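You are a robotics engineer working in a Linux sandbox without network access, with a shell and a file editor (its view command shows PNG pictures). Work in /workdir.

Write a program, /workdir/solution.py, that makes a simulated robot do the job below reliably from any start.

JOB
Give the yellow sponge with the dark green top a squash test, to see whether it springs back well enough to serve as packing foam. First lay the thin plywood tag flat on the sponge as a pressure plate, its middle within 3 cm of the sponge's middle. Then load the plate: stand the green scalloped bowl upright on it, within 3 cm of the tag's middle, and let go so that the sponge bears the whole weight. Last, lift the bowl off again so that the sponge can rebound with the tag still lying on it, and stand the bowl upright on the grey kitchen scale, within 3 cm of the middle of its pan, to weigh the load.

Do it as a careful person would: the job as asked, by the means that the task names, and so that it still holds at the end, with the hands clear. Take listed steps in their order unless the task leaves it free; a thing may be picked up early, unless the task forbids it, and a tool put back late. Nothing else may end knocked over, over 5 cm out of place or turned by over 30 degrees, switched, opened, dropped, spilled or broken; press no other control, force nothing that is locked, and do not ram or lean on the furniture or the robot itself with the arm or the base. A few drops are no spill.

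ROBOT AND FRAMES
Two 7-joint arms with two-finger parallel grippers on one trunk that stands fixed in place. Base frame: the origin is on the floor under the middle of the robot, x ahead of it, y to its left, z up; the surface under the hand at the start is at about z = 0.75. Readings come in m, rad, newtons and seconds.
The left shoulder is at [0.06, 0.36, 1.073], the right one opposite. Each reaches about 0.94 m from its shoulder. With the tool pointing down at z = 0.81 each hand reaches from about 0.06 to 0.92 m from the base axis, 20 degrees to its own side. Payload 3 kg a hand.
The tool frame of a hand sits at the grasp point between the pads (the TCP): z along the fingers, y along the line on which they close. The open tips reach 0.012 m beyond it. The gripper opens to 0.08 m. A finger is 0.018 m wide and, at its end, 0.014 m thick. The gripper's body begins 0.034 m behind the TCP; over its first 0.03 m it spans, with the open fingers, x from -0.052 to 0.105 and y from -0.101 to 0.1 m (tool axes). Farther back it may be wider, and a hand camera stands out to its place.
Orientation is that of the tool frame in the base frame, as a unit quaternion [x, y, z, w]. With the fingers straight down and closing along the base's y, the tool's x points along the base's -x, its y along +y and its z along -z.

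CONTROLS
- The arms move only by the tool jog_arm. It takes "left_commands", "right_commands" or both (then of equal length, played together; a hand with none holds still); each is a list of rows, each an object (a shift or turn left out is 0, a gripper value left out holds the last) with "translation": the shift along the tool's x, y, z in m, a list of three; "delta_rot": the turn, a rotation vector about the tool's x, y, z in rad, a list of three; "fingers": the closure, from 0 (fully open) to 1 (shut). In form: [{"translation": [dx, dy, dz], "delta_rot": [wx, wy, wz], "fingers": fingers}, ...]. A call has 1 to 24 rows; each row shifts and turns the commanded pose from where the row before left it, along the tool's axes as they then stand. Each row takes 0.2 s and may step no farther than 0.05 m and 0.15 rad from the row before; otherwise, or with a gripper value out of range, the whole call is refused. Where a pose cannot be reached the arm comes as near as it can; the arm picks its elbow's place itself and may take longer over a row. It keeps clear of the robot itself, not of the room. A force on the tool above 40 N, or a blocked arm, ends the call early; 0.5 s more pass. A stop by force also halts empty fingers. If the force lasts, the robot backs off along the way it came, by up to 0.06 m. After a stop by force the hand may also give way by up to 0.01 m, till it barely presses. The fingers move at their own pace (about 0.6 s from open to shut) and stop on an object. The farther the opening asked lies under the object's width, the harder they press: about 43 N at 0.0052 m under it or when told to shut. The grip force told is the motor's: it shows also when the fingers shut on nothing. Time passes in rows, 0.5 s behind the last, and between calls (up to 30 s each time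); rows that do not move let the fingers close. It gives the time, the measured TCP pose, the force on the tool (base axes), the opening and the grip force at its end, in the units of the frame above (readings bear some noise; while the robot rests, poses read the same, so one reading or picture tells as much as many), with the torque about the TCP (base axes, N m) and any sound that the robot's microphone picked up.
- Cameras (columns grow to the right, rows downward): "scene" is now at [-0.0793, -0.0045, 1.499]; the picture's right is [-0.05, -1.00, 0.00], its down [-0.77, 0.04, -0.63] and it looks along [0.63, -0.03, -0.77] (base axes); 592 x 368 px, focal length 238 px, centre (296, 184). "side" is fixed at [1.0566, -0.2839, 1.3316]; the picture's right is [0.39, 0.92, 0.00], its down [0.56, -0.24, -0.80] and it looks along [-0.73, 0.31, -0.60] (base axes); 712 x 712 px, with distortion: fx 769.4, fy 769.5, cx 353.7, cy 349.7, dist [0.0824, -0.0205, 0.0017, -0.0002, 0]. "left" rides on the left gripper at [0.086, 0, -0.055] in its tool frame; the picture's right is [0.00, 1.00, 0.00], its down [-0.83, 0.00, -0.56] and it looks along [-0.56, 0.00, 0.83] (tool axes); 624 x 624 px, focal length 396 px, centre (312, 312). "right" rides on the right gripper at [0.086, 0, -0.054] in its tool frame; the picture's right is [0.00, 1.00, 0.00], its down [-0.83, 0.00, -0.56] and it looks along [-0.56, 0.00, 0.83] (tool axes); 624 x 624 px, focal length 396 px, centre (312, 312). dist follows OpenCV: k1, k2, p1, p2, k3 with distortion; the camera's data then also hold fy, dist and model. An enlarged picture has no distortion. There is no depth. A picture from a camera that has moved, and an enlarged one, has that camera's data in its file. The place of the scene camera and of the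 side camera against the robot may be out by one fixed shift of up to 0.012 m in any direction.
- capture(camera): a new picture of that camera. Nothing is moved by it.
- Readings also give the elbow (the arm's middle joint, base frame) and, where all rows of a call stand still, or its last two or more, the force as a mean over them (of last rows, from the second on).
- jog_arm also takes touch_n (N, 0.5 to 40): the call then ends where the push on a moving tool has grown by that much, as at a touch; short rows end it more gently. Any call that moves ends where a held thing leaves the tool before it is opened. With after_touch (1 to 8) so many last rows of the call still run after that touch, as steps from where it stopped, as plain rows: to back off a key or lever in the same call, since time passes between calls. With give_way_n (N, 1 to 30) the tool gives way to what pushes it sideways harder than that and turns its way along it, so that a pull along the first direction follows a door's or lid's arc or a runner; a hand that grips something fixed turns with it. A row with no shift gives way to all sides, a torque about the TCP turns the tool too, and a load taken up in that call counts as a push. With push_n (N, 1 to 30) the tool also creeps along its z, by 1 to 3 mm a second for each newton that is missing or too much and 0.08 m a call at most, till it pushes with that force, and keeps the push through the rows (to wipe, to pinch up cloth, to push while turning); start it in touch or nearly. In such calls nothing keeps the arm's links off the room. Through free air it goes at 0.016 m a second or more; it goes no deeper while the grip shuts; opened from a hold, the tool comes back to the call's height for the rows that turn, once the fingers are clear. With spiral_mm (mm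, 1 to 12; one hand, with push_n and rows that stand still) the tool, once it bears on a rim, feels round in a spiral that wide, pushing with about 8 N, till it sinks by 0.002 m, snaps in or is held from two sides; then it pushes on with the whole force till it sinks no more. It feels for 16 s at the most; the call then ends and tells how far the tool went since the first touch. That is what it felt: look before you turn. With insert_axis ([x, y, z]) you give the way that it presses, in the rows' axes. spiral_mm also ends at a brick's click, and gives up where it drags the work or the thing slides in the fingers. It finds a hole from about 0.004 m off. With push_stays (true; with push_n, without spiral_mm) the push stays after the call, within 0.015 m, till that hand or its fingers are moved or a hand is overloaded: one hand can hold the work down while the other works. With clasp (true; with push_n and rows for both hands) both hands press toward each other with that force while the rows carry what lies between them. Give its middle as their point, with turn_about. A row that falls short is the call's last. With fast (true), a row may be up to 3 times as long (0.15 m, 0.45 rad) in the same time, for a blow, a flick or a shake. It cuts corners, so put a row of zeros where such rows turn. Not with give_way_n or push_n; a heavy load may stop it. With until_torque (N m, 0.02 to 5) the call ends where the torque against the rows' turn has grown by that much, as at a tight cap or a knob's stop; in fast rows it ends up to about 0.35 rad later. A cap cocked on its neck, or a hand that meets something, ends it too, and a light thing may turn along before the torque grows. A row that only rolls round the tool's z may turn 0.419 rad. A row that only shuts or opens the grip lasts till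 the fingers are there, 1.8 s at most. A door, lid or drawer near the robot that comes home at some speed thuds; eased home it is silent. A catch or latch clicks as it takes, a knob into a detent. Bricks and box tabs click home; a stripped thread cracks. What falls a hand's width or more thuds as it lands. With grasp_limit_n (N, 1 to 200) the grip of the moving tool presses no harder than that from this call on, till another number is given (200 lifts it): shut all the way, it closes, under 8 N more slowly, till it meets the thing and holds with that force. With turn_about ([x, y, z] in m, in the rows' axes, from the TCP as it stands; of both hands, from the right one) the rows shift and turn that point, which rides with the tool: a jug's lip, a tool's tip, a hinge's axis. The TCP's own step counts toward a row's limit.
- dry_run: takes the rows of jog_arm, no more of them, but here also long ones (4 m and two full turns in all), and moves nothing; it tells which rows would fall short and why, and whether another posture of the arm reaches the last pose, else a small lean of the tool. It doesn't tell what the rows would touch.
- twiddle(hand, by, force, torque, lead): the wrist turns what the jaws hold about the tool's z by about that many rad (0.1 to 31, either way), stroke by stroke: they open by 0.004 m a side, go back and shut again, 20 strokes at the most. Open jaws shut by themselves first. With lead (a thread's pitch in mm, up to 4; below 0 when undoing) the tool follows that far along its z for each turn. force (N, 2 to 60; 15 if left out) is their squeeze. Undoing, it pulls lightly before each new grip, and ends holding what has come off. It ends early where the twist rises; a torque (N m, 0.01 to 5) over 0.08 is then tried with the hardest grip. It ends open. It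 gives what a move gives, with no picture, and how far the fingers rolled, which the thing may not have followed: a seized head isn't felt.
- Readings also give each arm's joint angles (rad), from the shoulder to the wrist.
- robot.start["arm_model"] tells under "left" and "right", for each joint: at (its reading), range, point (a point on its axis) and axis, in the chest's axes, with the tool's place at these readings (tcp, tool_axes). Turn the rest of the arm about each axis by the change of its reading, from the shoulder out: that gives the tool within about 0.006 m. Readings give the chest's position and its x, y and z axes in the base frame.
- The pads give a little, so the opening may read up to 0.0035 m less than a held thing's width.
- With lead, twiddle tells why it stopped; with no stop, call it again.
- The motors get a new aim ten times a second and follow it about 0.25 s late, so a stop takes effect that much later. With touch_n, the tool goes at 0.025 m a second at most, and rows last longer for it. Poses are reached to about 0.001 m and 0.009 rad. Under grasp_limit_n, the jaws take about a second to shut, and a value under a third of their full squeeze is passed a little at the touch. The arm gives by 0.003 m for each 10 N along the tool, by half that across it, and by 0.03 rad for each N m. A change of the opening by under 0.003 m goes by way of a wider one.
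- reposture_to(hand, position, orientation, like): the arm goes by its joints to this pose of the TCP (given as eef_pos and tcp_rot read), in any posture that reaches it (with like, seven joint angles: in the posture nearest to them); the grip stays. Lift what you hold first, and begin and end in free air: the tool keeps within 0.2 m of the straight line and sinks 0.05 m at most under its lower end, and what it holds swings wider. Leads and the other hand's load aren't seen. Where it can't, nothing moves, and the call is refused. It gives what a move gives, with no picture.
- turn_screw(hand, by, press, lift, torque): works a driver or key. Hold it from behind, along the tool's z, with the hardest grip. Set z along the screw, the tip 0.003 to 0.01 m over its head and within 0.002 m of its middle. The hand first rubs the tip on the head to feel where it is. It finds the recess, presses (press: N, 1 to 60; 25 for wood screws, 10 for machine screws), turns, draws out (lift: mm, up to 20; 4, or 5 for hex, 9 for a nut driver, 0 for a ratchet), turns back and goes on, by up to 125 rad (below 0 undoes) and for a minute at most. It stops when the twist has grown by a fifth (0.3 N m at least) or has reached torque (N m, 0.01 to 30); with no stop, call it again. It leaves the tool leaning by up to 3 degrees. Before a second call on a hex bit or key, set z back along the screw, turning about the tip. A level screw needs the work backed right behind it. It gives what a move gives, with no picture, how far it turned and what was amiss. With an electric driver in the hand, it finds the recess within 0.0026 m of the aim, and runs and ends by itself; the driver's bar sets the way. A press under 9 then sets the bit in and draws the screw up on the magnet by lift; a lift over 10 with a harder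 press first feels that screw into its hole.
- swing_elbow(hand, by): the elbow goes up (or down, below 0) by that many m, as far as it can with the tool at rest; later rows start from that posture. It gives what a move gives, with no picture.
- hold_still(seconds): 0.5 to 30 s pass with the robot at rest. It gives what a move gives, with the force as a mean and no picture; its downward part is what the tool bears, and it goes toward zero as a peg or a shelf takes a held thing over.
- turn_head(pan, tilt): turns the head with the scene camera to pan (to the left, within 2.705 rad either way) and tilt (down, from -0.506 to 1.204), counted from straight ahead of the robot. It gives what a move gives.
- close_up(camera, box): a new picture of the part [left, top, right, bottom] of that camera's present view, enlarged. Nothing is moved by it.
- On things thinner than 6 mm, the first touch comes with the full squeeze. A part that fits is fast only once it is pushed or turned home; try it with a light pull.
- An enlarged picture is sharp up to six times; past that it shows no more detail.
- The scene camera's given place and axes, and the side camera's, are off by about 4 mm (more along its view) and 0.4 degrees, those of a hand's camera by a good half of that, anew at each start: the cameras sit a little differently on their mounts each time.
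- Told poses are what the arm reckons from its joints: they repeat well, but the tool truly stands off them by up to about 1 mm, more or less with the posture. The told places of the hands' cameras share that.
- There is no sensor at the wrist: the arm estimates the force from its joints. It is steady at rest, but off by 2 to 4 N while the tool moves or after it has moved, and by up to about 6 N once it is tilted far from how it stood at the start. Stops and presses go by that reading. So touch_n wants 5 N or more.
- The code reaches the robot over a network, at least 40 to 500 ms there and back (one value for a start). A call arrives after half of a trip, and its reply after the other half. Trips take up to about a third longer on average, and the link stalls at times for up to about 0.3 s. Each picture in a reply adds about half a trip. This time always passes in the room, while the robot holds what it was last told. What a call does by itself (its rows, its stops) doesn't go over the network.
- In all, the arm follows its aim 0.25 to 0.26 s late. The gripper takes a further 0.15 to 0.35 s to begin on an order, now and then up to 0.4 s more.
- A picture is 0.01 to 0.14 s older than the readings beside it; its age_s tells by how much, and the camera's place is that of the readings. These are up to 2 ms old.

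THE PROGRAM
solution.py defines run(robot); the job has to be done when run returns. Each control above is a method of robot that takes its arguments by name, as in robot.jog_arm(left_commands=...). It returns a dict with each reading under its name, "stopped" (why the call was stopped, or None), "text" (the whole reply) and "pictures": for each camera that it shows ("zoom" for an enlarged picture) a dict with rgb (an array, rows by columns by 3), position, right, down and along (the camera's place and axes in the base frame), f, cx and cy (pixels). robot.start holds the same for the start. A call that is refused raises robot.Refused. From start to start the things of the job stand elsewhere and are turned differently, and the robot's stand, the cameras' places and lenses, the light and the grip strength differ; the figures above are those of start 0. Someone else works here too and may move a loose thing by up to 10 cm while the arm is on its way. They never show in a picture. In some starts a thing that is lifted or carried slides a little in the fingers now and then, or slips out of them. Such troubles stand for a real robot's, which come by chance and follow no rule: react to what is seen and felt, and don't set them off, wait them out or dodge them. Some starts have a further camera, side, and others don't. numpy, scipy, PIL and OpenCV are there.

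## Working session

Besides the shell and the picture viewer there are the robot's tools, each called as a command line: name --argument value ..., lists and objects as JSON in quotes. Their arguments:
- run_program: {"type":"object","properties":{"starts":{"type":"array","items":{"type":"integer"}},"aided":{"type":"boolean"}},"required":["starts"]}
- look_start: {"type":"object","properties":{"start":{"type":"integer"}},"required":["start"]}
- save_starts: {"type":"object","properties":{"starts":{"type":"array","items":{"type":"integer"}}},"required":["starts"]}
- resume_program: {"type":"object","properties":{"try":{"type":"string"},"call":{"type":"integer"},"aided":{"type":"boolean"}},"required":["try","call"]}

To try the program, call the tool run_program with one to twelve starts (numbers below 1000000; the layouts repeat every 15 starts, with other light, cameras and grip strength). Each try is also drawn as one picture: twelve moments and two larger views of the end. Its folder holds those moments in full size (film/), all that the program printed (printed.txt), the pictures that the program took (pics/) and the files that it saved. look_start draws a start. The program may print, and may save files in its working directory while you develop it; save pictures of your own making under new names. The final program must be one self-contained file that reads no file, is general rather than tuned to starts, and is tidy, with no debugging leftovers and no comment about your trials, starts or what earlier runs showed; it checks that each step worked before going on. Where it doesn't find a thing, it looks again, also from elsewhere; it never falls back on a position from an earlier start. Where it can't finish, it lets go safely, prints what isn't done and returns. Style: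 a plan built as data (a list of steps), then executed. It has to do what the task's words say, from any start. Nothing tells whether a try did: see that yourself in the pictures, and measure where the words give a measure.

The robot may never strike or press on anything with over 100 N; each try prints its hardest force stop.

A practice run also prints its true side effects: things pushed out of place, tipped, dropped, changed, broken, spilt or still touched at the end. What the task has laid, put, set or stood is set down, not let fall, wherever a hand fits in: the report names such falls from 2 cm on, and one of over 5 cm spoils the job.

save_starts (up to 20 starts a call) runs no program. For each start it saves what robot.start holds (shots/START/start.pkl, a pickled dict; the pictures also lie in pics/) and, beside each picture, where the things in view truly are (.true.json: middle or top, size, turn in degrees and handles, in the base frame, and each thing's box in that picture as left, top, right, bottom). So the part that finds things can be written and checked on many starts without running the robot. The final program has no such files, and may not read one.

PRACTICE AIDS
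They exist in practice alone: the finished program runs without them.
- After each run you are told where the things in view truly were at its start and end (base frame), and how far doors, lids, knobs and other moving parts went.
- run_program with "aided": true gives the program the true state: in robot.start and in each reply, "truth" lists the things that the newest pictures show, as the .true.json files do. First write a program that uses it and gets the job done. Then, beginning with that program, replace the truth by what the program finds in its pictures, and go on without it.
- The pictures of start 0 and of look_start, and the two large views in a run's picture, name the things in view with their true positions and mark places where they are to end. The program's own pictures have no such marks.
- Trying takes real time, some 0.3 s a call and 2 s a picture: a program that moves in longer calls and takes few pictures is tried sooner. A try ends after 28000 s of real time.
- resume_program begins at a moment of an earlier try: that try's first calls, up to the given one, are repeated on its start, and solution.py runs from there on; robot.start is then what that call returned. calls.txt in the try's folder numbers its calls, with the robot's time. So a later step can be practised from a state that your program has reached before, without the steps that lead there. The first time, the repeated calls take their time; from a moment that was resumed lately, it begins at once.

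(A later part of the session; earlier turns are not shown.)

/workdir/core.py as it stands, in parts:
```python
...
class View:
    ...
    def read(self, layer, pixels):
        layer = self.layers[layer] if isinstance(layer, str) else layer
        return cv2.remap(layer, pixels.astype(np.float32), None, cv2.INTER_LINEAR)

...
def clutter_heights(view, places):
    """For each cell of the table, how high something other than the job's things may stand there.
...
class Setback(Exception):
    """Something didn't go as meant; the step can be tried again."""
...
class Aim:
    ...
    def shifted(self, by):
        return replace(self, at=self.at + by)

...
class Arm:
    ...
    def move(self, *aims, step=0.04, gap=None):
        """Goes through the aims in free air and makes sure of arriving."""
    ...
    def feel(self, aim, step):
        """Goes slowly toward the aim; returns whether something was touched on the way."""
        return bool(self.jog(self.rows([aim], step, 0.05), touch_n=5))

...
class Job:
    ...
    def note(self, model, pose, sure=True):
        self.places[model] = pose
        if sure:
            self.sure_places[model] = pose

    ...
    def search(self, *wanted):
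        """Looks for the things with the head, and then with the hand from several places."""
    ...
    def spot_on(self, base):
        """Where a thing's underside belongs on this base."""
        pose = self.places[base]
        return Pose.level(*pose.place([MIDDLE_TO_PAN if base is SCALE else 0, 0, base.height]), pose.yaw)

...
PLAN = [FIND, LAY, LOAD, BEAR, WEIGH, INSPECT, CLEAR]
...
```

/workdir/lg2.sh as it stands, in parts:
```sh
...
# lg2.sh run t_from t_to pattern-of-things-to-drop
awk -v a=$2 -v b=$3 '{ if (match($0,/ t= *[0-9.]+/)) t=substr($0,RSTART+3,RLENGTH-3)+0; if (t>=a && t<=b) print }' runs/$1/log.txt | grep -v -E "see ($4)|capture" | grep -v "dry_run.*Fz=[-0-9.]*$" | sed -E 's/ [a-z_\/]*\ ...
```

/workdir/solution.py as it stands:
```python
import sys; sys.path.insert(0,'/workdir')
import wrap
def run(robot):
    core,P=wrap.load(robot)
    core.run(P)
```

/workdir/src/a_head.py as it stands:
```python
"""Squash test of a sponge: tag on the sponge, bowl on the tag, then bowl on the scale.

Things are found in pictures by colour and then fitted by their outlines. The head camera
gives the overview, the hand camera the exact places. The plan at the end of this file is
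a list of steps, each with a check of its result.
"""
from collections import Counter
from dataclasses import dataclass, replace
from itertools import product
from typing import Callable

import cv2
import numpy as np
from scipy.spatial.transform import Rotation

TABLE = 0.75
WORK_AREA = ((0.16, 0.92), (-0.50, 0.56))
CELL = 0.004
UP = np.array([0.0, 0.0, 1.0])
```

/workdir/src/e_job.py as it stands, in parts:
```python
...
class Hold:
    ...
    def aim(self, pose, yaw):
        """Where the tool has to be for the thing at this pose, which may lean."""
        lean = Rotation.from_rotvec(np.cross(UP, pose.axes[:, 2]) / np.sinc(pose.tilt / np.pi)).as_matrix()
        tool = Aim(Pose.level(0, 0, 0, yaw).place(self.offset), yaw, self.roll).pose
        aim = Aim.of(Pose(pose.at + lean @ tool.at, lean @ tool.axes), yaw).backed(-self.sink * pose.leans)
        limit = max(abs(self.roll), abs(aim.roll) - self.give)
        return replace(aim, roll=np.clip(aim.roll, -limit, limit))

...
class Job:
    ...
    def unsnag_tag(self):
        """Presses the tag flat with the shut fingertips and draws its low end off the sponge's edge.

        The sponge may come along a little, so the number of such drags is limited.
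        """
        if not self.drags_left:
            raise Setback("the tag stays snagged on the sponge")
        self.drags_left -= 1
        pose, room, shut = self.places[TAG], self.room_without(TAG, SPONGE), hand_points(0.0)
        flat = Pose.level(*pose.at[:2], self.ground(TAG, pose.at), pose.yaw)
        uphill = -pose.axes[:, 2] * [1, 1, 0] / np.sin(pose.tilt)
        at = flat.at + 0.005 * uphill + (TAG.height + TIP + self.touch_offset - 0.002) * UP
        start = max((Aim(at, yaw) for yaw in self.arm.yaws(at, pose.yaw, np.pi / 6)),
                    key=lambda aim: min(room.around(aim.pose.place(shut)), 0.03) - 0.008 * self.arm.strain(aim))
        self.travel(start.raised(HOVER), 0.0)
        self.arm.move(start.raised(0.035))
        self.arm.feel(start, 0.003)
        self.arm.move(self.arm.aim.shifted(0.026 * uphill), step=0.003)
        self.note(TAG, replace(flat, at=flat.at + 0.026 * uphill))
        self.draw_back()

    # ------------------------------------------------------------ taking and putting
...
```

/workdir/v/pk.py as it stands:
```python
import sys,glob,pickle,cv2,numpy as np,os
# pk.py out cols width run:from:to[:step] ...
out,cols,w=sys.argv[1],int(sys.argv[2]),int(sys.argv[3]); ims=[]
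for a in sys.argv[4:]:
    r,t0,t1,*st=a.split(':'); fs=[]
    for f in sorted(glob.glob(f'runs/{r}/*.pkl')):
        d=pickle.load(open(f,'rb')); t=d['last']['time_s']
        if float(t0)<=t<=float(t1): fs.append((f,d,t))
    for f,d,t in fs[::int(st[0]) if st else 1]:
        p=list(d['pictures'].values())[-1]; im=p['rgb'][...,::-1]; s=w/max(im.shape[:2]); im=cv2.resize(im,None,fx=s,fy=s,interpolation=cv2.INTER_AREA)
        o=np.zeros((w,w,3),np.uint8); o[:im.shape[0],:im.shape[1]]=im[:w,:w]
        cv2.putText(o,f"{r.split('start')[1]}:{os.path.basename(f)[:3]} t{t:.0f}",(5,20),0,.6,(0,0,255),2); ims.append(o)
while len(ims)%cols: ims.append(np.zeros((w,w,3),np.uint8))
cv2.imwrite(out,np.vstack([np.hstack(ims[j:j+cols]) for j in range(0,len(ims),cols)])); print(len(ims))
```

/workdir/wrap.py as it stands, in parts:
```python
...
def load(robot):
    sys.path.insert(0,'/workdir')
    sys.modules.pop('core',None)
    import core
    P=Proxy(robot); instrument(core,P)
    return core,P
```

```bash
cd /workdir; sed -E 's/cpu=[^ ]+ //; s/\|bowl[^|]*//; s/ (jog_arm|dry_run|capture) [a-z_\/]*\/([a-z_]+\/[a-z_]+)/ \2/; s/0\././g; s/\| tag.*//; s/gap=.*Fz=[-0-9.]*//' runs/036_start0/log.txt | cut -c1-230 | head -22; echo; sed -E 's/cpu=[^ ]+ //; s/\|bowl[^|]*//; s/ (jog_arm|dry_run|capture) [a-z_\/]*\/([a-z_]+\/[a-z_]+)/ \2/; s/0\././g; s/\| tag.*//; s/gap=.*Fz=[-0-9.]*//' runs/037_start5/log.txt | grep -E "see tag|##|choose" | grep -v reaches | head -30
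```

```text
  1 t= 142.0 park/move l[.4596, .4407, 1.1311] yaw=0  
  2 t= 143.2 turn_he survey/search/overview l[.4594, .4406, 1.1313] yaw=0  
  3 t= 143.2 search/overview l[.4594, .4406, 1.1313] yaw=0  
  4 t= 143.2 close_u survey/search/overview l[.4594, .4406, 1.1313] yaw=0  
      see scale True [.5941, -.1476, .75] yaw -0 tilt 0
      see sponge True [.4212, -.0929, .75] yaw 45 tilt 0 err 4.9
      see tag True [.9498, .0079, .75] yaw -1 tilt 0 err 52.9
      see bowl True [.3626, -.0377, .75] yaw 172 tilt 0 err 2.3
## done: find the four things
  5 t= 143.2 choose/reaches l[.4594, .4406, 1.1313] yaw=0  DRY:left hand would fall short: row 2, 3, 4 (row 2: the arm is stretched; short by .151 m and .0 rad; another posture of the arm reaches the last pose)
  6 t= 143.2 choose/reaches l[.4594, .4406, 1.1313] yaw=0  DRY:left hand would fall short: row 2, 3, 4 (row 2: the arm is stretched; short by .164 m and .0 rad; another posture of the arm reaches the last pose)
  7 t= 143.2 choose/reaches l[.4594, .4406, 1.1313] yaw=0  DRY:left hand would fall short: row 2, 3, 4 (row 2: the arm is stretched; short by .176 m and .0 rad; another posture of the arm reaches the last pose)
  8 t= 143.2 choose/reaches l[.4594, .4406, 1.1313] yaw=0  DRY:left hand would fall short: row 2, 3, 4 (row 2: the arm is stretched; short by .176 m and .0 rad; another posture of the arm reaches the last pose)
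  9 t= 143.2 choose/reaches l[.4594, .4406, 1.1313] yaw=0  DRY:left hand would fall short: row 2, 3, 4 (row 2: the arm is stretched; short by .164 m and .0 rad; another posture of the arm reaches the last pose)
 10 t= 143.2 choose/reaches l[.4594, .4406, 1.1313] yaw=0  DRY:left hand would fall short: row 2, 3, 4 (row 2: the arm is stretched; short by .176 m and .0 rad; another posture of the arm reaches the last pose)
 11 t= 143.2 choose/reaches l[.4594, .4406, 1.1313] yaw=0  DRY:left hand would fall short: row 3, 4, 5 (row 3: the arm is stretched; short by .176 m and .803 rad; another posture of the arm reaches the last pose)
 12 t= 143.2 choose/reaches l[.4594, .4406, 1.1313] yaw=0  DRY:left hand would fall short: row 2, 3, 4 (row 2: the arm is stretched; short by .202 m and .0 rad; another posture of the arm reaches the last pose)
 13 t= 143.2 choose/reaches r[.46, -.4397, 1.1301] yaw=-0  DRY:right hand would fall short: row 2, 3, 4 (row 2: the arm is stretched; short by .184 m and .0 rad; another posture of the arm reaches the last pose)
 14 t= 143.2 choose/reaches r[.46, -.4397, 1.1301] yaw=-0  DRY:right hand would fall short: row 3, 4, 5 (row 3: the arm is stretched; short by .184 m and .82 rad; another posture of the arm reaches the last pose)
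 15 t= 143.2 choose/reaches r[.46, -.4397, 1.1301] yaw=-0  DRY:right hand would fall short: row 2, 3, 4 (row 2: the arm is stretched; short by .171 m and .0 rad; another posture of the arm reaches the last pose)
 16 t= 143.2 choose/reaches r[.46, -.4397, 1.1301] yaw=-0  DRY:right hand would fall short: row 2, 3, 4 (row 2: the arm is stretched; short by .171 m and .0 rad; another posture of the arm reaches the last pose)
 17 t= 143.2 choose/reaches r[.46, -.4397, 1.1301] yaw=-0  DRY:right hand would fall short: row 2, 3, 4 (row 2: the arm is stretched; short by .158 m and .0 rad; another posture of the arm reaches the last pose)

      see tag False
      see tag False
      see tag False
      see tag False
      see tag False
## setback: can't see the tag
      see tag False
      see tag True [.8399, -.0119, .75] yaw 96 tilt 0 err 39.7 BIG
## done: find the four things
 38 t= 204.5 turn_he transfer/approach/choose/search/overview l[.4603, .44, 1.1307] yaw=-0  
 40 t= 204.5 close_u transfer/approach/choose/search/overview l[.4603, .44, 1.1307] yaw=-0  
      see tag False
      see tag False
      see tag True [.8355, -.0016, .75] yaw 87 tilt 0 err 382.9 BIG
 62 t= 22.8 turn_he transfer/approach/choose/search/overview l[.4619, .4387, 1.1315] yaw=-0  
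 64 t= 22.8 close_u transfer/approach/choose/search/overview l[.4619, .4387, 1.1315] yaw=-0  
      see tag False
      see tag True [.8398, -.0121, .75] yaw 96 tilt 0 err 39.7 BIG
 84 t= 232.5 turn_he transfer/approach/choose/search/overview l[.4608, .4399, 1.1291] yaw=-0  
 86 t= 232.5 close_u transfer/approach/choose/search/overview l[.4608, .4399, 1.1291] yaw=-0  
      see tag False
      see tag False
      see tag True [.8343, .0005, .75] yaw 88 tilt 0 err 381.0 BIG
108 t= 248.1 turn_he transfer/approach/choose/search/overview l[.4633, .4405, 1.1308] yaw=-1  
110 t= 248.1 close_u transfer/approach/choose/search/overview l[.4633, .4405, 1.1308] yaw=-1  
      see tag True [.9521, -.0431, .75] yaw 93 tilt 0 err 506.7
127 t= 252.7 turn_he transfer/approach/choose/search/overview r[.4598, -.4402, 1.1299] yaw=-0  
129 t= 252.7 close_u transfer/approach/choose/search/overview r[.4598, -.4402, 1.1299] yaw=-0  
      see tag False
      see tag True [.9349, -.0507, .75] yaw 87 tilt 0 err 493.4 BIG
```

```bash
cd /workdir; cat > hook_solution.py <<'E'
import sys; sys.path.insert(0,'/workdir')
import wrap, numpy as np
def run(robot):
    C,P=wrap.load(robot)
    def survey(job,*things):
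        view=job.search(C.SCALE,C.SPONGE,C.BOWL)
        job.note(C.TAG,job.spot_on(C.SPONGE))
        job.clutter=C.clutter_heights(view,job.places)
    C.PLAN[0]=C.replace(C.FIND,action=survey)
    C.run(P)
E
cp hook_solution.py solution.py
```

```text
(no output)
```

resume_program --try "033_start0" --call 106 --aided true

```text
start 0: the program ran to its end; ended at 209 s after 73 calls; force stops 0; side effects: green bowl tipped; ply tag doesn't lie flat; green scalloped bowl was let fall 4 cm into its place; picture: runs/038_start0/film.png
truly, at the start (base frame, m): plywood gift tag middle [0.337, 0.135, 0.751], turned 90.0 degrees; sponge middle [0.413, -0.09, 0.766]; green scalloped bowl middle [0.571, 0.037, 0.775], turned 13.0 degrees; kitchen scale pan top [0.618, -0.15, 0.768], turned -90.0 degrees; glue remover spray trigger middle [0.344, -0.33, 0.93], turned to -0.0 degrees (shut 0.0, open 20.0); glue remover spray middle [0.37, -0.315, 0.862], turned 30.0 degrees; toggles drawer middle [0.389, -0.449, 0.884], slid to 0.0 (shut 0.0, open 0.11); pink bead strand middle [0.573, 0.332, 0.759]; beaded wire bangle middle [0.43, 0.24, 0.753], turned 90.0 degrees; kitchen scale tare button middle [0.514, -0.205, 0.769], slid to -0.0 (shut 0.0, open 0.002); measuring jug middle [0.65, -0.39, 0.822], turned -70.0 degrees; ash gem box middle [0.661, 0.41, 0.769], turned 91.0 degrees; kitchen scale middle [0.6, -0.15, 0.759], turned -90.0 degrees; gold heart bead middle [0.755, 0.012, 0.756], turned -100.0 degrees; heart print bead middle [0.812, 0.074, 0.756], turned 60.0 degrees; heart print bead middle [0.807, 0.064, 0.756], turned 120.0 degrees
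truly, at the end (base frame, m): plywood gift tag middle [0.442, -0.096, 0.783], turned -103.0 degrees; sponge middle [0.412, -0.085, 0.766]; green scalloped bowl middle [0.363, -0.046, 0.781], turned 33.0 degrees; kitchen scale pan top [0.618, -0.15, 0.768], turned -90.0 degrees; toggles drawer middle [0.389, -0.449, 0.884], slid to 0.0 (shut 0.0, open 0.11); glue remover spray trigger middle [0.344, -0.33, 0.93], turned to -0.0 degrees (shut 0.0, open 20.0); steel hoops drawer middle [0.389, -0.556, 0.884], slid to 0.0 (shut 0.0, open 0.11); wood beads drawer middle [0.389, -0.449, 0.828], slid to 0.0 (shut 0.0, open 0.11); jewellery box lid middle [0.405, 0.41, 0.806], turned to -0.0 degrees (shut 0.0, open 100.0); glue remover spray middle [0.37, -0.315, 0.862], turned 30.0 degrees; star charms drawer middle [0.389, -0.664, 0.884], slid to 0.0 (shut 0.0, open 0.11); findings chest middle [0.385, -0.61, 0.837], turned 90.0 degrees; repairs drawer middle [0.389, -0.449, 0.772], slid to 0.0 (shut 0.0, open 0.11); measuring jug middle [0.65, -0.39, 0.822], turned -70.0 degrees; walnut jewellery box middle [0.405, 0.41, 0.775], turned 90.0 degrees; tags drawer middle [0.389, -0.556, 0.772], slid to 0.0 (shut 0.0, open 0.11)
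truly, parts that move: glue remover spray trigger turns from 0 (shut) to 20 (open) degrees: -0 at the start, -0 to -0 on the way, -0 at the end; toggles drawer slides from 0 (shut) to 110 (open) mm: 0 at the start, 0 to 0 on the way, 0 at the end; kitchen scale tare button slides from 0 (shut) to 2 (open) mm: -0 at the start, -0 to -0 on the way, -0 at the end; steel hoops drawer slides from 0 (shut) to 110 (open) mm: 0 at the start, 0 to 0 on the way, 0 at the end; wood beads drawer slides from 0 (shut) to 110 (open) mm: 0 at the start, 0 to 0 on the way, 0 at the end; star charms drawer slides from 0 (shut) to 110 (open) mm: 0 at the start, 0 to 0 on the way, 0 at the end; repairs drawer slides from 0 (shut) to 110 (open) mm: 0 at the start, 0 to 0 on the way, 0 at the end; jewellery box lid turns from 0 (shut) to 100 (open) degrees: -0 at the start, -0 to -0 on the way, -0 at the end
t=150 unsnag
t=167 push
t=167 setback: there is no room to move the tag
t=169 push
t=169 setback: there is no room to move the tag
t=171 push
t=171 setback: there is no room to move the tag
t=173 push
t=173 setback: there is no room to move the tag
t=175 push
t=175 setback: there is no room to move the tag
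t=177 push
t=177 setback: there is no room to move the tag
t=179 push
t=179 setback: there is no room to move the tag
t=181 push
t=181 setback: there is no room to move the tag
t=183 push
t=183 setback: there is no room to move the tag
t=185 push
t=185 setback: there is no room to move the tag
t=187 push
t=187 setback: there is no room to move the tag
t=189 push
t=189 setback: there is no room to move the tag
t=191 push
t=191 setback: there is no room to move the tag
t=192 push
t=192 setback: there is no room to move the tag
t=194 push
t=194 setback: there is no room to move the tag
t=196 push
t=196 setback: there is no room to move the tag
t=198 push
t=198 setback: there is no room to move the tag
t=200 push
t=200 setback: there is no room to move the tag
t=202 push
t=202 setback: there is no room to move the tag
t=204 push
t=204 setback: there is no room to move the tag
t=209 not done: lay the tag on the sponge; stand the bowl on the t
```

resume_program --try "033_start5" --call 128 --aided true

```text
start 5: the program ran to its end; ended at 243 s after 84 calls; force stops 0; side effects: ply tag doesn't lie flat; picture: runs/039_start5/film.png
truly, at the start (base frame, m): plywood gift tag middle [0.632, 0.14, 0.751], turned 90.0 degrees; sponge middle [0.46, 0.126, 0.766]; green scalloped bowl middle [0.624, 0.273, 0.775], turned -96.0 degrees; kitchen scale pan top [0.618, -0.1, 0.768], turned -90.0 degrees; kitchen scale middle [0.6, -0.1, 0.759], turned -90.0 degrees; kitchen scale tare button middle [0.514, -0.155, 0.769], slid to -0.0 (shut 0.0, open 0.002); pink bead strand middle [0.573, 0.382, 0.759]; measuring jug middle [0.65, -0.34, 0.822], turned -70.0 degrees; green bead strand middle [0.746, -0.133, 0.758]; beaded wire bangle middle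 [0.43, 0.29, 0.753], turned 90.0 degrees; green bead strand middle [0.757, -0.149, 0.756]; peach bead strand middle [0.756, -0.052, 0.759]; jewellery box lid middle [0.405, 0.46, 0.806], turned to -0.0 degrees (shut 0.0, open 100.0); peach bead strand middle [0.758, -0.042, 0.757]; peach bead strand middle [0.763, -0.035, 0.757]; glue remover spray trigger middle [0.343, -0.28, 0.93], turned to -0.0 degrees (shut 0.0, open 20.0)
truly, at the end (base frame, m): plywood gift tag middle [0.494, 0.121, 0.779], turned 75.0 degrees; sponge middle [0.454, 0.128, 0.766]; green scalloped bowl middle [0.4, -0.043, 0.775], turned -90.0 degrees; kitchen scale pan top [0.618, -0.1, 0.768], turned -90.0 degrees; toggles drawer middle [0.389, -0.399, 0.884], slid to 0.0 (shut 0.0, open 0.11); steel hoops drawer middle [0.389, -0.506, 0.884], slid to 0.0 (shut 0.0, open 0.11); glue remover spray trigger middle [0.343, -0.28, 0.93], turned to -0.0 degrees (shut 0.0, open 20.0); star charms drawer middle [0.389, -0.614, 0.884], slid to 0.0 (shut 0.0, open 0.11); findings chest middle [0.385, -0.56, 0.837], turned 90.0 degrees; jewellery box lid middle [0.405, 0.46, 0.806], turned to -0.0 degrees (shut 0.0, open 100.0); glue remover spray middle [0.37, -0.265, 0.862], turned 30.0 degrees; repairs drawer middle [0.389, -0.399, 0.772], slid to 0.0 (shut 0.0, open 0.11); walnut jewellery box middle [0.405, 0.46, 0.775], turned 90.0 degrees; measuring jug middle [0.65, -0.34, 0.822], turned -70.0 degrees; pink bead strand middle [0.573, 0.382, 0.759]; blue bead strand middle [0.581, 0.527, 0.76]
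truly, parts that move: kitchen scale tare button slides from 0 (shut) to 2 (open) mm: -0 at the start, -0 to -0 on the way, -0 at the end; jewellery box lid turns from 0 (shut) to 100 (open) degrees: -0 at the start, -0 to -0 on the way, -0 at the end; glue remover spray trigger turns from 0 (shut) to 20 (open) degrees: -0 at the start, -0 to -0 on the way, -0 at the end; toggles drawer slides from 0 (shut) to 110 (open) mm: 0 at the start, 0 to 0 on the way, 0 at the end; steel hoops drawer slides from 0 (shut) to 110 (open) mm: 0 at the start, 0 to 0 on the way, 0 at the end; star charms drawer slides from 0 (shut) to 110 (open) mm: 0 at the start, 0 to 0 on the way, 0 at the end; repairs drawer slides from 0 (shut) to 110 (open) mm: 0 at the start, 0 to 0 on the way, 0 at the end
t=181 unsnag
t=207 fingers didn't get hold of the tag
t=210 push
t=210 setback: there is no room to move the tag
t=212 push
t=212 setback: there is no room to move the tag
t=214 push
t=214 setback: there is no room to move the tag
t=216 push
t=216 setback: there is no room to move the tag
t=218 push
t=218 setback: there is no room to move the tag
t=219 push
t=219 setback: there is no room to move the tag
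t=220 push
t=220 setback: there is no room to move the tag
t=222 push
t=222 setback: there is no room to move the tag
t=223 push
t=223 setback: there is no room to move the tag
t=225 push
t=225 setback: there is no room to move the tag
t=226 push
t=226 setback: there is no room to move the tag
t=228 push
t=228 setback: there is no room to move the tag
t=229 push
t=229 setback: there is no room to move the tag
t=231 push
t=231 setback: there is no room to move the tag
t=232 push
t=232 setback: there is no room to move the tag
t=234 push
t=234 setback: there is no room to move the tag
t=235 push
t=235 setback: there is no room to move the tag
t=237 push
t=237 setback: there is no room to move the tag
t=238 push
t=238 setback: there is no room to move the tag
t=243 not done: lay the tag on the sponge; stand the bowl on the t
```

```bash
cd /workdir; cp solution_v4.py.txt /tmp/v4.txt; cat src_v5/a_head.py src_v5/b_vision.py src_v5/c_room.py src_v5/d_arm.py src_v5/e_job.py > solution_v5.py.txt; cmp solution_v5.py.txt runs/028_start10493/solution.py && echo "v5 backup = run 028 version"; cp solution_v5.py.txt solution.py; for r in 038_start0 039_start5; do echo == $r; grep -E "unsnag|draw_back|see tag|set_gap|astride" runs/$r/log.txt | sed -E 's/cpu=[^ ]+ //; s/\|bowl[^|]*//; s/ (jog_arm|dry_run|capture) [a-z_\/]*\/([a-z_]+\/[a-z_]+)/ \2/; s/([^0-9])0\./\1./g; s/gap=[.0-9]* //; s/STOP:.*/STOP/' | cut -c1-150 | head -16; done
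```

```text
v5 backup = run 028 version
== 038_start0
      see tag True [.44, -.1039, .7883] yaw 66 tilt 56 err 1.0
  8 t= 156.4 travel/move l[.4363, -.1012, .9252] yaw=-84 Fz=.0 | tag [.441, -.104, .79] -114.0 55 |onge [.426, -.094, .766]  
  9 t= 157.8 unsnag_tag/move l[.4347, -.1025, .8301] yaw=-84 Fz=-.2 | tag [.441, -.104, .79] -114.0 55 |onge [.426, -.094, .766]  
 10 t= 160.8 unsnag_tag/feel l[.4358, -.1024, .7966] yaw=-84 Fz=1.8 | tag [.452, -.107, .783] -111.0 0 |onge [.426, -.092, .767]  
 11 t= 163.3 unsnag_tag/move l[.4127, -.091, .7962] yaw=-84 Fz=2.3 | tag [.435, -.097, .783] -106.0 1 |onge [.408, -.086, .767]  
 12 t= 165.2 draw_back/move l[.4123, -.0908, .9138] yaw=-84 Fz=-.6 | tag [.442, -.096, .783] -103.0 29 |onge [.412, -.085, .766]  
      see tag True [.4423, -.0977, .7723] yaw 77 tilt 29 err 1.7
      see tag True [.4412, -.0976, .7725] yaw 77 tilt 29 err 1.8
      see tag True [.4415, -.0976, .7725] yaw 77 tilt 29 err 1.7
      see tag True [.4411, -.0978, .7724] yaw 77 tilt 29 err 2.0
      see tag True [.4413, -.0975, .7724] yaw 77 tilt 29 err 1.7
      see tag True [.4413, -.0976, .7725] yaw 77 tilt 29 err 1.8
      see tag True [.4413, -.0976, .7725] yaw 77 tilt 29 err 1.7
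      see tag True [.4413, -.0974, .7725] yaw 77 tilt 29 err 1.5
      see tag True [.4414, -.0976, .7725] yaw 77 tilt 29 err 1.7
      see tag True [.4412, -.0977, .7724] yaw 77 tilt 29 err 1.9
== 039_start5
      see tag True [.4758, .1258, .7703] yaw 83 tilt 34 err 7.3
 10 t= 185.1 travel/move l[.4706, .1249, .9245] yaw=-67 Fz=.6 | tag [.477, .133, .792] 81.0 37 |onge [.461, .127, .766]  
 11 t= 186.4 unsnag_tag/move l[.4709, .1253, .83] yaw=-67 Fz=.0 | tag [.477, .133, .792] 81.0 37 |onge [.461, .127, .766]  
 12 t= 189.4 unsnag_tag/feel l[.4715, .1245, .7968] yaw=-68 Fz=2.1 | tag [.482, .132, .783] 81.0 0 |onge [.463, .129, .766]  
 13 t= 191.9 unsnag_tag/move l[.446, .1214, .7966] yaw=-68 Fz=2.9 | tag [.457, .129, .783] 81.0 1 |onge [.445, .126, .766]  
 14 t= 193.7 draw_back/move l[.4454, .1213, .914] yaw=-68 Fz=.2 | tag [.458, .129, .785] 79.0 9 |onge [.445, .126, .766]  
      see tag True [.4603, .1286, .782] yaw 79 tilt 0 err 2.4
      see tag True [.4603, .1293, .782] yaw 79 tilt 0 err 2.3
 24 t= 205.2 take/set_gap l[.4608, .1289, .7967] yaw=-101 Fz=1.6 | tag [.481, .124, .783] 79.0 0 |onge [.452, .129, .766]  
 25 t= 206.7 take/set_gap l[.4603, .1289, .7953] yaw=-101 Fz=-.8 | tag [.494, .121, .779] 75.0 16 |onge [.454, .128, .766]  
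 26 t= 208.5 draw_back/move l[.4605, .1288, .9153] yaw=-101 Fz=.3 | tag [.494, .121, .779] 75.0 16 |onge [.454, .128, .766]  
      see tag True [.496, .1212, .7755] yaw 75 tilt 16 err 2.0
      see tag True [.4966, .1211, .7758] yaw 75 tilt 16 err 2.6
      see tag True [.4964, .1209, .7758] yaw 75 tilt 16 err 2.4
      see tag True [.4965, .1209, .7758] yaw 75 tilt 16 err 2.5
      see tag True [.4967, .1212, .7758] yaw 75 tilt 16 err 2.7
```

```bash
cd /workdir; python - <<'E'
p='src/e_job.py'; s=open(p).read()
old='''        self.arm.feel(start, 0.003)
        self.arm.move(self.arm.aim.shifted(0.026 * uphill), step=0.003)
'''
new='''        self.arm.feel(start, 0.003)
        if self.arm.aim.at[2] > at[2] + 0.004:
            raise Setback("the tag doesn't give way under the fingertips")
        self.arm.move(start, start.shifted(0.026 * uphill), step=0.003)
'''
assert old in s
open(p,'w').write(s.replace(old,new))
E
./build.sh; cp hook_solution.py solution.py
```

```text
(no output)
```

resume_program --try "033_start5" --call 128 --aided true

```text
start 5: the program ran to its end; ended at 801 s after 438 calls; force stops 1, the hardest at 40 N; side effects: spray was pushed out of place; picture: runs/040_start5/film.png
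truly, at the start (base frame, m): plywood gift tag middle [0.632, 0.14, 0.751], turned 90.0 degrees; sponge middle [0.46, 0.126, 0.766]; green scalloped bowl middle [0.624, 0.273, 0.775], turned -96.0 degrees; kitchen scale pan top [0.618, -0.1, 0.768], turned -90.0 degrees; kitchen scale middle [0.6, -0.1, 0.759], turned -90.0 degrees; kitchen scale tare button middle [0.514, -0.155, 0.769], slid to -0.0 (shut 0.0, open 0.002); pink bead strand middle [0.573, 0.382, 0.759]; measuring jug middle [0.65, -0.34, 0.822], turned -70.0 degrees; green bead strand middle [0.746, -0.133, 0.758]; beaded wire bangle middle [0.43, 0.29, 0.753], turned 90.0 degrees; green bead strand middle [0.757, -0.149, 0.756]; peach bead strand middle [0.756, -0.052, 0.759]; jewellery box lid middle [0.405, 0.46, 0.806], turned to -0.0 degrees (shut 0.0, open 100.0); peach bead strand middle [0.758, -0.042, 0.757]; peach bead strand middle [0.763, -0.035, 0.757]; glue remover spray trigger middle [0.343, -0.28, 0.93], turned to -0.0 degrees (shut 0.0, open 20.0)
truly, at the end (base frame, m): plywood gift tag middle [0.48, 0.131, 0.752], turned 78.0 degrees; sponge middle [0.464, 0.128, 0.77]; green scalloped bowl middle [0.4, -0.043, 0.775], turned -90.0 degrees; kitchen scale pan top [0.618, -0.1, 0.768], turned -90.0 degrees; glue remover spray trigger middle [0.334, -0.364, 0.921], turned to -0.0 degrees (shut 0.0, open 20.0); toggles drawer middle [0.388, -0.431, 0.884], slid to 0.0 (shut 0.0, open 0.11); steel hoops drawer middle [0.389, -0.539, 0.884], slid to 0.0 (shut 0.0, open 0.11); wood beads drawer middle [0.388, -0.431, 0.828], slid to 0.0 (shut 0.0, open 0.11); jewellery box lid middle [0.405, 0.46, 0.806], turned to -0.0 degrees (shut 0.0, open 100.0); star charms drawer middle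 [0.389, -0.646, 0.884], slid to 0.0 (shut 0.0, open 0.11); glue remover spray middle [0.359, -0.33, 0.86], turned 8.0 degrees; findings chest middle [0.385, -0.593, 0.837], turned 90.0 degrees; repairs drawer middle [0.391, -0.431, 0.772], slid to 0.0028 (shut 0.0, open 0.11); walnut jewellery box middle [0.405, 0.46, 0.775], turned 90.0 degrees; measuring jug middle [0.65, -0.34, 0.822], turned -70.0 degrees; pink bead strand middle [0.573, 0.382, 0.759]
truly, parts that move: kitchen scale tare button slides from 0 (shut) to 2 (open) mm: -0 at the start, -0 to -0 on the way, -0 at the end; jewellery box lid turns from 0 (shut) to 100 (open) degrees: -0 at the start, -0 to -0 on the way, -0 at the end; glue remover spray trigger turns from 0 (shut) to 20 (open) degrees: -0 at the start, -0 to -0 on the way, -0 at the end; toggles drawer slides from 0 (shut) to 110 (open) mm: 0 at the start, 0 to 0.1 on the way, 0 at the end; steel hoops drawer slides from 0 (shut) to 110 (open) mm: 0 at the start, 0 to 0 on the way, 0 at the end; star charms drawer slides from 0 (shut) to 110 (open) mm: 0 at the start, 0 to 0 on the way, 0 at the end; repairs drawer slides from 0 (shut) to 110 (open) mm: 0 at the start, 0 to 2.8 on the way, 2.8 at the end; wood beads drawer slides from 0 (shut) to 110 (open) mm: 0 at the start, 0 to 0 on the way, 0 at the end
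t=181 unsnag
t=207 fingers didn't get hold of the tag
t=243 setback: can't see the tag
t=277 setback: can't see the tag
t=314 setback: can't see the tag
t=349 setback: can't see the tag
t=384 setback: can't see the tag
t=421 setback: can't see the tag
t=456 setback: can't see the tag
t=492 setback: can't see the tag
t=529 setback: can't see the tag
t=563 setback: can't see the tag
t=597 setback: can't see the tag
t=631 setback: can't see the tag
t=664 setback: can't see the tag
t=699 setback: can't see the tag
t=703 slide
t=712 setback: stopped in row 2 (left hand): the force on the tool
t=714 hand fell short of its aim
t=744 setback: can't see the tag
t=776 tag wasn't where it had been
t=791 setback: no arm reaches both the tag and its place
t=800 setback: no arm reaches both the tag and its place
t=800 not done: lay the tag on the sponge; stand the bowl on the t
```

resume_program --try "028_start10493" --call 128 --aided true

```text
start 10493: the program ran to its end; ended at 320 s after 80 calls; force stops 0; side effects: none; picture: runs/041_start10493/film.png
truly, at the start (base frame, m): plywood gift tag middle [0.502, -0.053, 0.751], turned 90.0 degrees; sponge middle [0.298, -0.229, 0.766]; green scalloped bowl middle [0.574, 0.123, 0.775], turned -121.0 degrees; kitchen scale pan top [0.568, -0.2, 0.768], turned -90.0 degrees; measuring jug middle [0.6, -0.44, 0.822], turned -70.0 degrees; glue remover spray trigger middle [0.293, -0.38, 0.93], turned to -0.0 degrees (shut 0.0, open 20.0); rose pearl strand middle [0.764, 0.196, 0.759]; kitchen scale tare button middle [0.464, -0.255, 0.769], slid to -0.0 (shut 0.0, open 0.002); glue remover spray middle [0.32, -0.365, 0.862], turned 30.0 degrees; heart print bead middle [0.762, 0.024, 0.756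], turned 60.0 degrees; pink bead strand middle [0.523, 0.282, 0.759]; kitchen scale middle [0.55, -0.2, 0.759], turned -90.0 degrees; heart print bead middle [0.769, 0.021, 0.756], turned 100.0 degrees; amber bead strand middle [0.784, 0.262, 0.76]; toggles drawer middle [0.339, -0.499, 0.884], slid to 0.0 (shut 0.0, open 0.11); heart print bead middle [0.765, 0.013, 0.756], turned 150.0 degrees
truly, at the end (base frame, m): plywood gift tag middle [0.301, -0.223, 0.784], turned 88.0 degrees; sponge middle [0.3, -0.219, 0.766]; green scalloped bowl middle [0.572, -0.2, 0.793], turned 121.0 degrees; kitchen scale pan top [0.568, -0.2, 0.768], turned -90.0 degrees; glue remover spray trigger middle [0.293, -0.38, 0.93], turned to -0.0 degrees (shut 0.0, open 20.0); toggles drawer middle [0.339, -0.499, 0.884], slid to 0.0 (shut 0.0, open 0.11); steel hoops drawer middle [0.339, -0.606, 0.884], slid to 0.0 (shut 0.0, open 0.11); wood beads drawer middle [0.339, -0.499, 0.828], slid to 0.0 (shut 0.0, open 0.11); glue remover spray middle [0.32, -0.365, 0.862], turned 30.0 degrees; measuring jug middle [0.6, -0.44, 0.822], turned -70.0 degrees; jewellery box lid middle [0.355, 0.36, 0.806], turned to -0.0 degrees (shut 0.0, open 100.0); brass wire drawer middle [0.339, -0.606, 0.828], slid to 0.0 (shut 0.0, open 0.11); blue bead strand middle [0.531, 0.427, 0.76]; repairs drawer middle [0.339, -0.499, 0.772], slid to 0.0 (shut 0.0, open 0.11); walnut jewellery box middle [0.355, 0.36, 0.775], turned 90.0 degrees; ink pad middle [0.475, 0.545, 0.758], turned 90.0 degrees
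truly, parts that move: glue remover spray trigger turns from 0 (shut) to 20 (open) degrees: -0 at the start, -0 to -0 on the way, -0 at the end; kitchen scale tare button slides from 0 (shut) to 2 (open) mm: -0 at the start, -0 to -0 on the way, -0 at the end; toggles drawer slides from 0 (shut) to 110 (open) mm: 0 at the start, 0 to 0 on the way, 0 at the end; wood beads drawer slides from 0 (shut) to 110 (open) mm: 0 at the start, 0 to 0 on the way, 0 at the end; steel hoops drawer slides from 0 (shut) to 110 (open) mm: 0 at the start, 0 to 0 on the way, 0 at the end; repairs drawer slides from 0 (shut) to 110 (open) mm: 0 at the start, 0 to 0 on the way, 0 at the end; brass wire drawer slides from 0 (shut) to 110 (open) mm: 0 at the start, 0 to 0 on the way, 0 at the end; jewellery box lid turns from 0 (shut) to 100 (open) degrees: -0 at the start, -0 to -0 on the way, -0 at the end
t=205 unsnag
t=221 unsnag
```

```bash
cd /workdir; cp solution_v5.py.txt solution.py; for r in $(ls runs | tail -2); do echo == $r; grep -E "unsnag_tag/(feel|move)|unsnag_tag/draw_back" runs/$r/log.txt | sed -E 's/cpu=[^ ]+ //; s/\|bowl[^|]*//; s/ (jog_arm|dry_run|capture) [a-z_\/]*\/([a-z_]+\/[a-z_]+)/ \2/; s/([^0-9])0\./\1./g; s/gap=[.0-9]* //; s/STOP:.*/STOP/' | cut -c1-150 | head -12; done
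```

```text
== 040_start5
 11 t= 186.3 unsnag_tag/move l[.4697, .12, .8297] yaw=-68 Fz=-.6 | tag [.477, .133, .792] 81.0 37 |onge [.461, .127, .766]  
 12 t= 189.3 unsnag_tag/feel l[.4704, .1181, .7963] yaw=-69 Fz=3.6 | tag [.482, .131, .782] 81.0 0 |onge [.462, .128, .766]  
 13 t= 192.0 unsnag_tag/move l[.4442, .1215, .7959] yaw=-68 Fz=5.4 | tag [.456, .134, .782] 81.0 1 |onge [.452, .13, .766]  
 14 t= 193.8 draw_back/move l[.4428, .1217, .9131] yaw=-68 Fz=.2 | tag [.459, .135, .785] 79.0 5 |onge [.451, .13, .766]  
== 041_start10493
  9 t= 210.2 unsnag_tag/move l[.3022, -.235, .83] yaw=-83 Fz=1.2 | tag [.3, -.24, .791] 97.0 23 |onge [.299, -.232, .766]  
 10 t= 213.8 unsnag_tag/feel l[.3022, -.2355, .7973] yaw=-82 Fz=1.8 | tag [.299, -.24, .783] 97.0 1 |onge [.299, -.232, .766]   STOP
 11 t= 216.6 unsnag_tag/move l[.305, -.2091, .7965] yaw=-83 Fz=3.8 | tag [.302, -.214, .782] 97.0 1 |onge [.3, -.219, .766]  
 12 t= 218.8 draw_back/move l[.3049, -.2079, .9136] yaw=-83 Fz=.1 | tag [.302, -.217, .793] 97.0 19 |onge [.3, -.22, .766]  
 17 t= 225.6 unsnag_tag/move l[.3021, -.2087, .8302] yaw=-113 Fz=.6 | tag [.302, -.217, .793] 97.0 19 |onge [.3, -.22, .766]  
 18 t= 228.8 unsnag_tag/feel l[.3026, -.209, .7968] yaw=-113 Fz=3.9 | tag [.302, -.215, .783] 97.0 0 |onge [.3, -.22, .766]  
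 19 t= 231.8 unsnag_tag/move l[.3006, -.1836, .7945] yaw=-113 Fz=3.6 | tag [.3, -.191, .78] 98.0 12 |onge [.3, -.218, .768]  
 20 t= 233.8 draw_back/move l[.3013, -.1825, .9137] yaw=-113 Fz=.3 | tag [.299, -.193, .783] 98.0 5 |onge [.3, -.22, .766]  
```

```bash
cd /workdir; f() { sed -E 's/cpu=[^ ]+ //; s/\|bowl[^|]*//; s/ (jog_arm|dry_run|capture) [a-z_\/]*\/([a-z_]+\/[a-z_]+)/ \2/; s/([^0-9])0\./\1./g; s/gap=[.0-9]* //; s/STOP:.*/STOP/' | cut -c1-150; }; awk '{ if (match($0,/ t= *[0-9.]+/)) t=substr($0,RSTART+3,RLENGTH-3)+0; if (t>=195 && t<=211) print }' runs/040_start5/log.txt | grep -v -E "see (scale|bowl|sponge)|capture|dry_run" | f; echo ...; awk '{ if (match($0,/ t= *[0-9.]+/)) t=substr($0,RSTART+3,RLENGTH-3)+0; if (t>=694 && t<=715) print }' runs/040_start5/log.txt | grep -v -E "see (scale|bowl|sponge)|dry_run" | sed 's/| tag.*STOP/STOP/; s/| tag.*//' | f; python v/pk.py /tmp/m.png 4 380 040_start5:195:210 040_start5:698:712
```

```text
 16 t= 195.7 travel/move l[.4494, .1212, .9249] yaw=-98 Fz=.4 | tag [.459, .135, .785] 79.0 5 |onge [.451, .13, .766]  
      see tag True [.4609, .1345, .782] yaw 79 tilt 0 err 1.9
      choose (0, 0, .0126) .072 take -101 put -114 room .105 putroom .116
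 19 t= 197.5 take/move l[.4608, .1348, .8444] yaw=-101 Fz=1.2 | tag [.459, .135, .785] 79.0 5 |onge [.451, .13, .766]  
      see tag True [.4612, .1354, .782] yaw 79 tilt 0 err 2.2
 21 t= 198.8 reach_down/move l[.4608, .1349, .8124] yaw=-101 Fz=.8 | tag [.459, .135, .785] 79.0 5 |onge [.451, .13, .766]  
 22 t= 200.3 reach_down/feel l[.4608, .1349, .799] yaw=-101 Fz=-.3 | tag [.459, .135, .785] 80.0 5 |onge [.451, .13, .766]  
 23 t= 201.7 reach_down/move l[.4614, .1353, .7951] yaw=-100 Fz=-.3 | tag [.459, .135, .785] 79.0 6 |onge [.451, .13, .766]  
 24 t= 205.9 take/set_gap l[.4623, .135, .7964] yaw=-100 Fz=.8 | tag [.474, .132, .752] 80.0 1 |onge [.457, .129, .769]   HEARD:thud
 25 t= 207.4 take/set_gap l[.4611, .1359, .7956] yaw=-100 Fz=-.2 | tag [.474, .132, .752] 79.0 0 |onge [.457, .129, .769]  
## setback: the fingers didn't get hold of the tag
 26 t= 209.2 draw_back/move l[.4604, .1354, .9154] yaw=-100 Fz=.8 | tag [.48, .131, .752] 78.0 1 |onge [.464, .128, .77]  
      choose (0, 0, .0126) .072 take -101 put -117 room .105 putroom .104
 28 t= 210.3 travel/move l[.4623, .1357, .9246] yaw=-101 Fz=.4 | tag [.48, .131, .752] 78.0 1 |onge [.464, .128, .77]  
      see tag False
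...
345 t= 695.6 travel/move l[.3808, .0002, 1.0394] yaw=-92 Fz=-.3 
346 t= 695.6 search/look l[.3808, .0002, 1.0394] yaw=-92 Fz=-.3 
      see tag False
347 t= 699.2 travel/move l[.6192, .05, 1.0401] yaw=-91 Fz=-.1 
348 t= 699.2 search/look l[.6192, .05, 1.0401] yaw=-91 Fz=-.1 
      see tag False
## setback: can't see the tag
      choose (0, 0, .0126) .072 take -101 put -120 room .105 putroom .114
350 t= 703.4 travel/move l[.4624, .1354, .9238] yaw=-101 Fz=-.2 
351 t= 703.4 sight/look l[.4624, .1354, .9238] yaw=-101 Fz=-.2 
      see tag True [.4395, -.3071, .75] yaw 82 tilt 0 err 440.0 BIG
## slide
352 t= 710.8 travel/move l[.4393, -.3071, .8973] yaw=-68 Fz=1.6 
353 t= 711.7 free_tag/move l[.4401, -.3092, .8897] yaw=-68 Fz=-1.1 STOP
## setback: stopped in row 2 (left hand): the force on the tool passed its limit at 40 N (the readings are from after the stop); the commanded pose is
354 t= 712.8 draw_back/move l[.4402, -.3087, .8999] yaw=-68 Fz=-.3 
355 t= 713.6 draw_back/move l[.4402, -.3087, .8999] yaw=-68 Fz=-.3 
## setback: the hand fell short of its aim
      choose (-.024, 0, .0126) .072 take -98 put -120 room -.066 putroom .094
4
```

View /tmp/m.png

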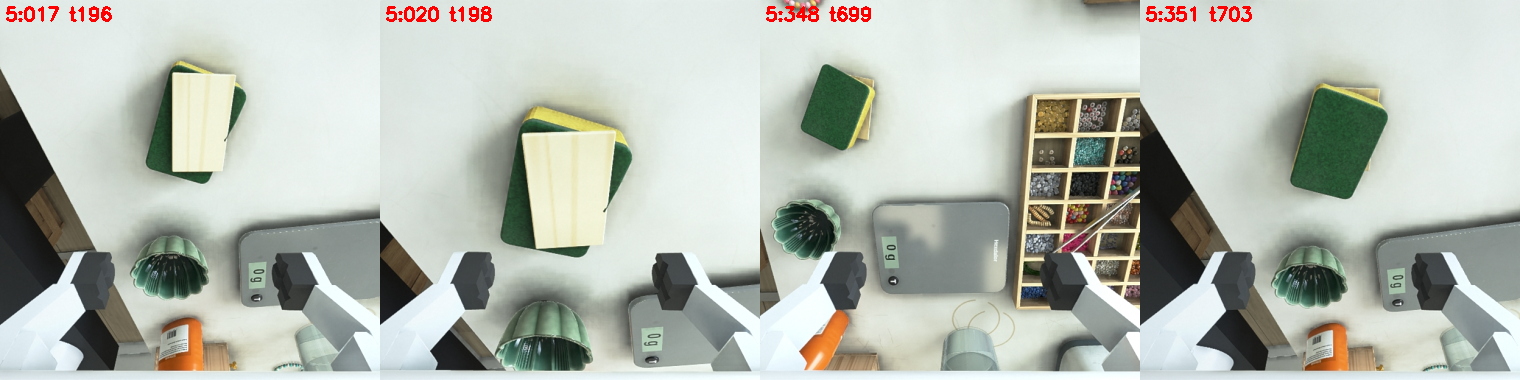

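```bash
cd /workdir; python - <<'E'
import glob,re,collections
rows=[]
for f in sorted(glob.glob('runs/*/log.txt')):
    L=open(f).read().splitlines(); last=None; err=None
    for i,l in enumerate(L):
        m=re.search(r'choose \((.*?)\) ([.\d]+) take .* room (-?[.\d]+) putroom (-?[.\d]+)',l)
        if m: last=(float(m[3]),float(m[4]),'tag' if float(m[2])>.05 else 'bowl')
        if last and 'take/set_gap' in l: rows.append((*last,f[5:-8])); last=None
print(len(rows))
for k,n in ((0,'take'),(1,'put')):
    print(n,[(r[k],r[2],r[3]) for r in sorted(rows,key=lambda r:r[k])[:14]])
rows=[]
for f in sorted(glob.glob('runs/*/log.txt')):
    L=open(f).read().splitlines(); last=None
    for l in L:
        m=re.search(r'choose \((.*?)\) ([.\d]+) take .* room (-?[.\d]+)',l)
        if m: last=float(m[3])
        if l.startswith('## slide') and last is not None: rows.append((last,f[5:-8]))
print('slides',len(rows),sorted(rows)[:16])
E
ls shots | wc -l; cat slides.py | head -50
```

```text
279
take [(-0.044, 'tag', '033_start5'), (-0.035, 'tag', '013_start4'), (-0.003, 'bowl', '024_start1'), (0.002, 'bowl', '021_start8046'), (0.003, 'bowl', '027_start5'), (0.003, 'bowl', '033_start5'), (0.004, 'bowl', '024_start1'), (0.004, 'bowl', '024_start1'), (0.006, 'tag', '015_start6'), (0.006, 'tag', '016_start10'), (0.006, 'tag', '016_start4'), (0.006, 'tag', '026_start8'), (0.007, 'tag', '015_start10'), (0.007, 'tag', '016_start4')]
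put [(0.028, 'tag', '012_start11'), (0.028, 'tag', '012_start11'), (0.028, 'tag', '025_start11'), (0.028, 'tag', '033_start11'), (0.029, 'tag', '012_start11'), (0.029, 'tag', '021_start3041'), (0.029, 'bowl', '024_start1'), (0.029, 'bowl', '024_start1'), (0.029, 'bowl', '024_start1'), (0.029, 'bowl', '024_start1'), (0.029, 'bowl', '024_start1'), (0.029, 'tag', '025_start3'), (0.029, 'tag', '029_start10493'), (0.029, 'tag', '029_start10493')]
slides 132 [(-0.048, '026_start8'), (-0.048, '026_start8'), (-0.044, '026_start8'), (-0.04, '015_start10'), (-0.04, '026_start8'), (-0.038, '015_start4'), (-0.036, '014_start10'), (-0.036, '033_start5'), (-0.035, '015_start6'), (-0.035, '015_start6'), (-0.035, '015_start6'), (-0.035, '015_start6'), (-0.035, '015_start6'), (-0.035, '015_start6'), (-0.035, '015_start6'), (-0.035, '015_start6')]
20
import re,sys,glob,numpy as np
for f in sorted(glob.glob(sys.argv[1])):
    out=[];cur=None
    for l in open(f):
        m=re.search(r't= *([\d.]+) .* [lr]\[([^\]]*)\] yaw=(-?\d+) gap=([\d.]+).*\|bowl \[([^\]]*)\] (\S+) (\S+)',l)
        if not m: continue
        p=np.array(eval(m[2]));b=np.array(eval(m[5]));g=float(m[4])
        held=0.0012<g<0.012 and np.linalg.norm(p-b)<0.07
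        if held:
            d=round((p[2]-b[2])*1000-18)
            if cur is None: cur=[]; out.append(cur)
            cur.append((d,int(m[7])))
        else: cur=None
    print(f.split('/')[1],[ (max(d for d,_ in c),max(t for _,t in c)) for c in out])
```

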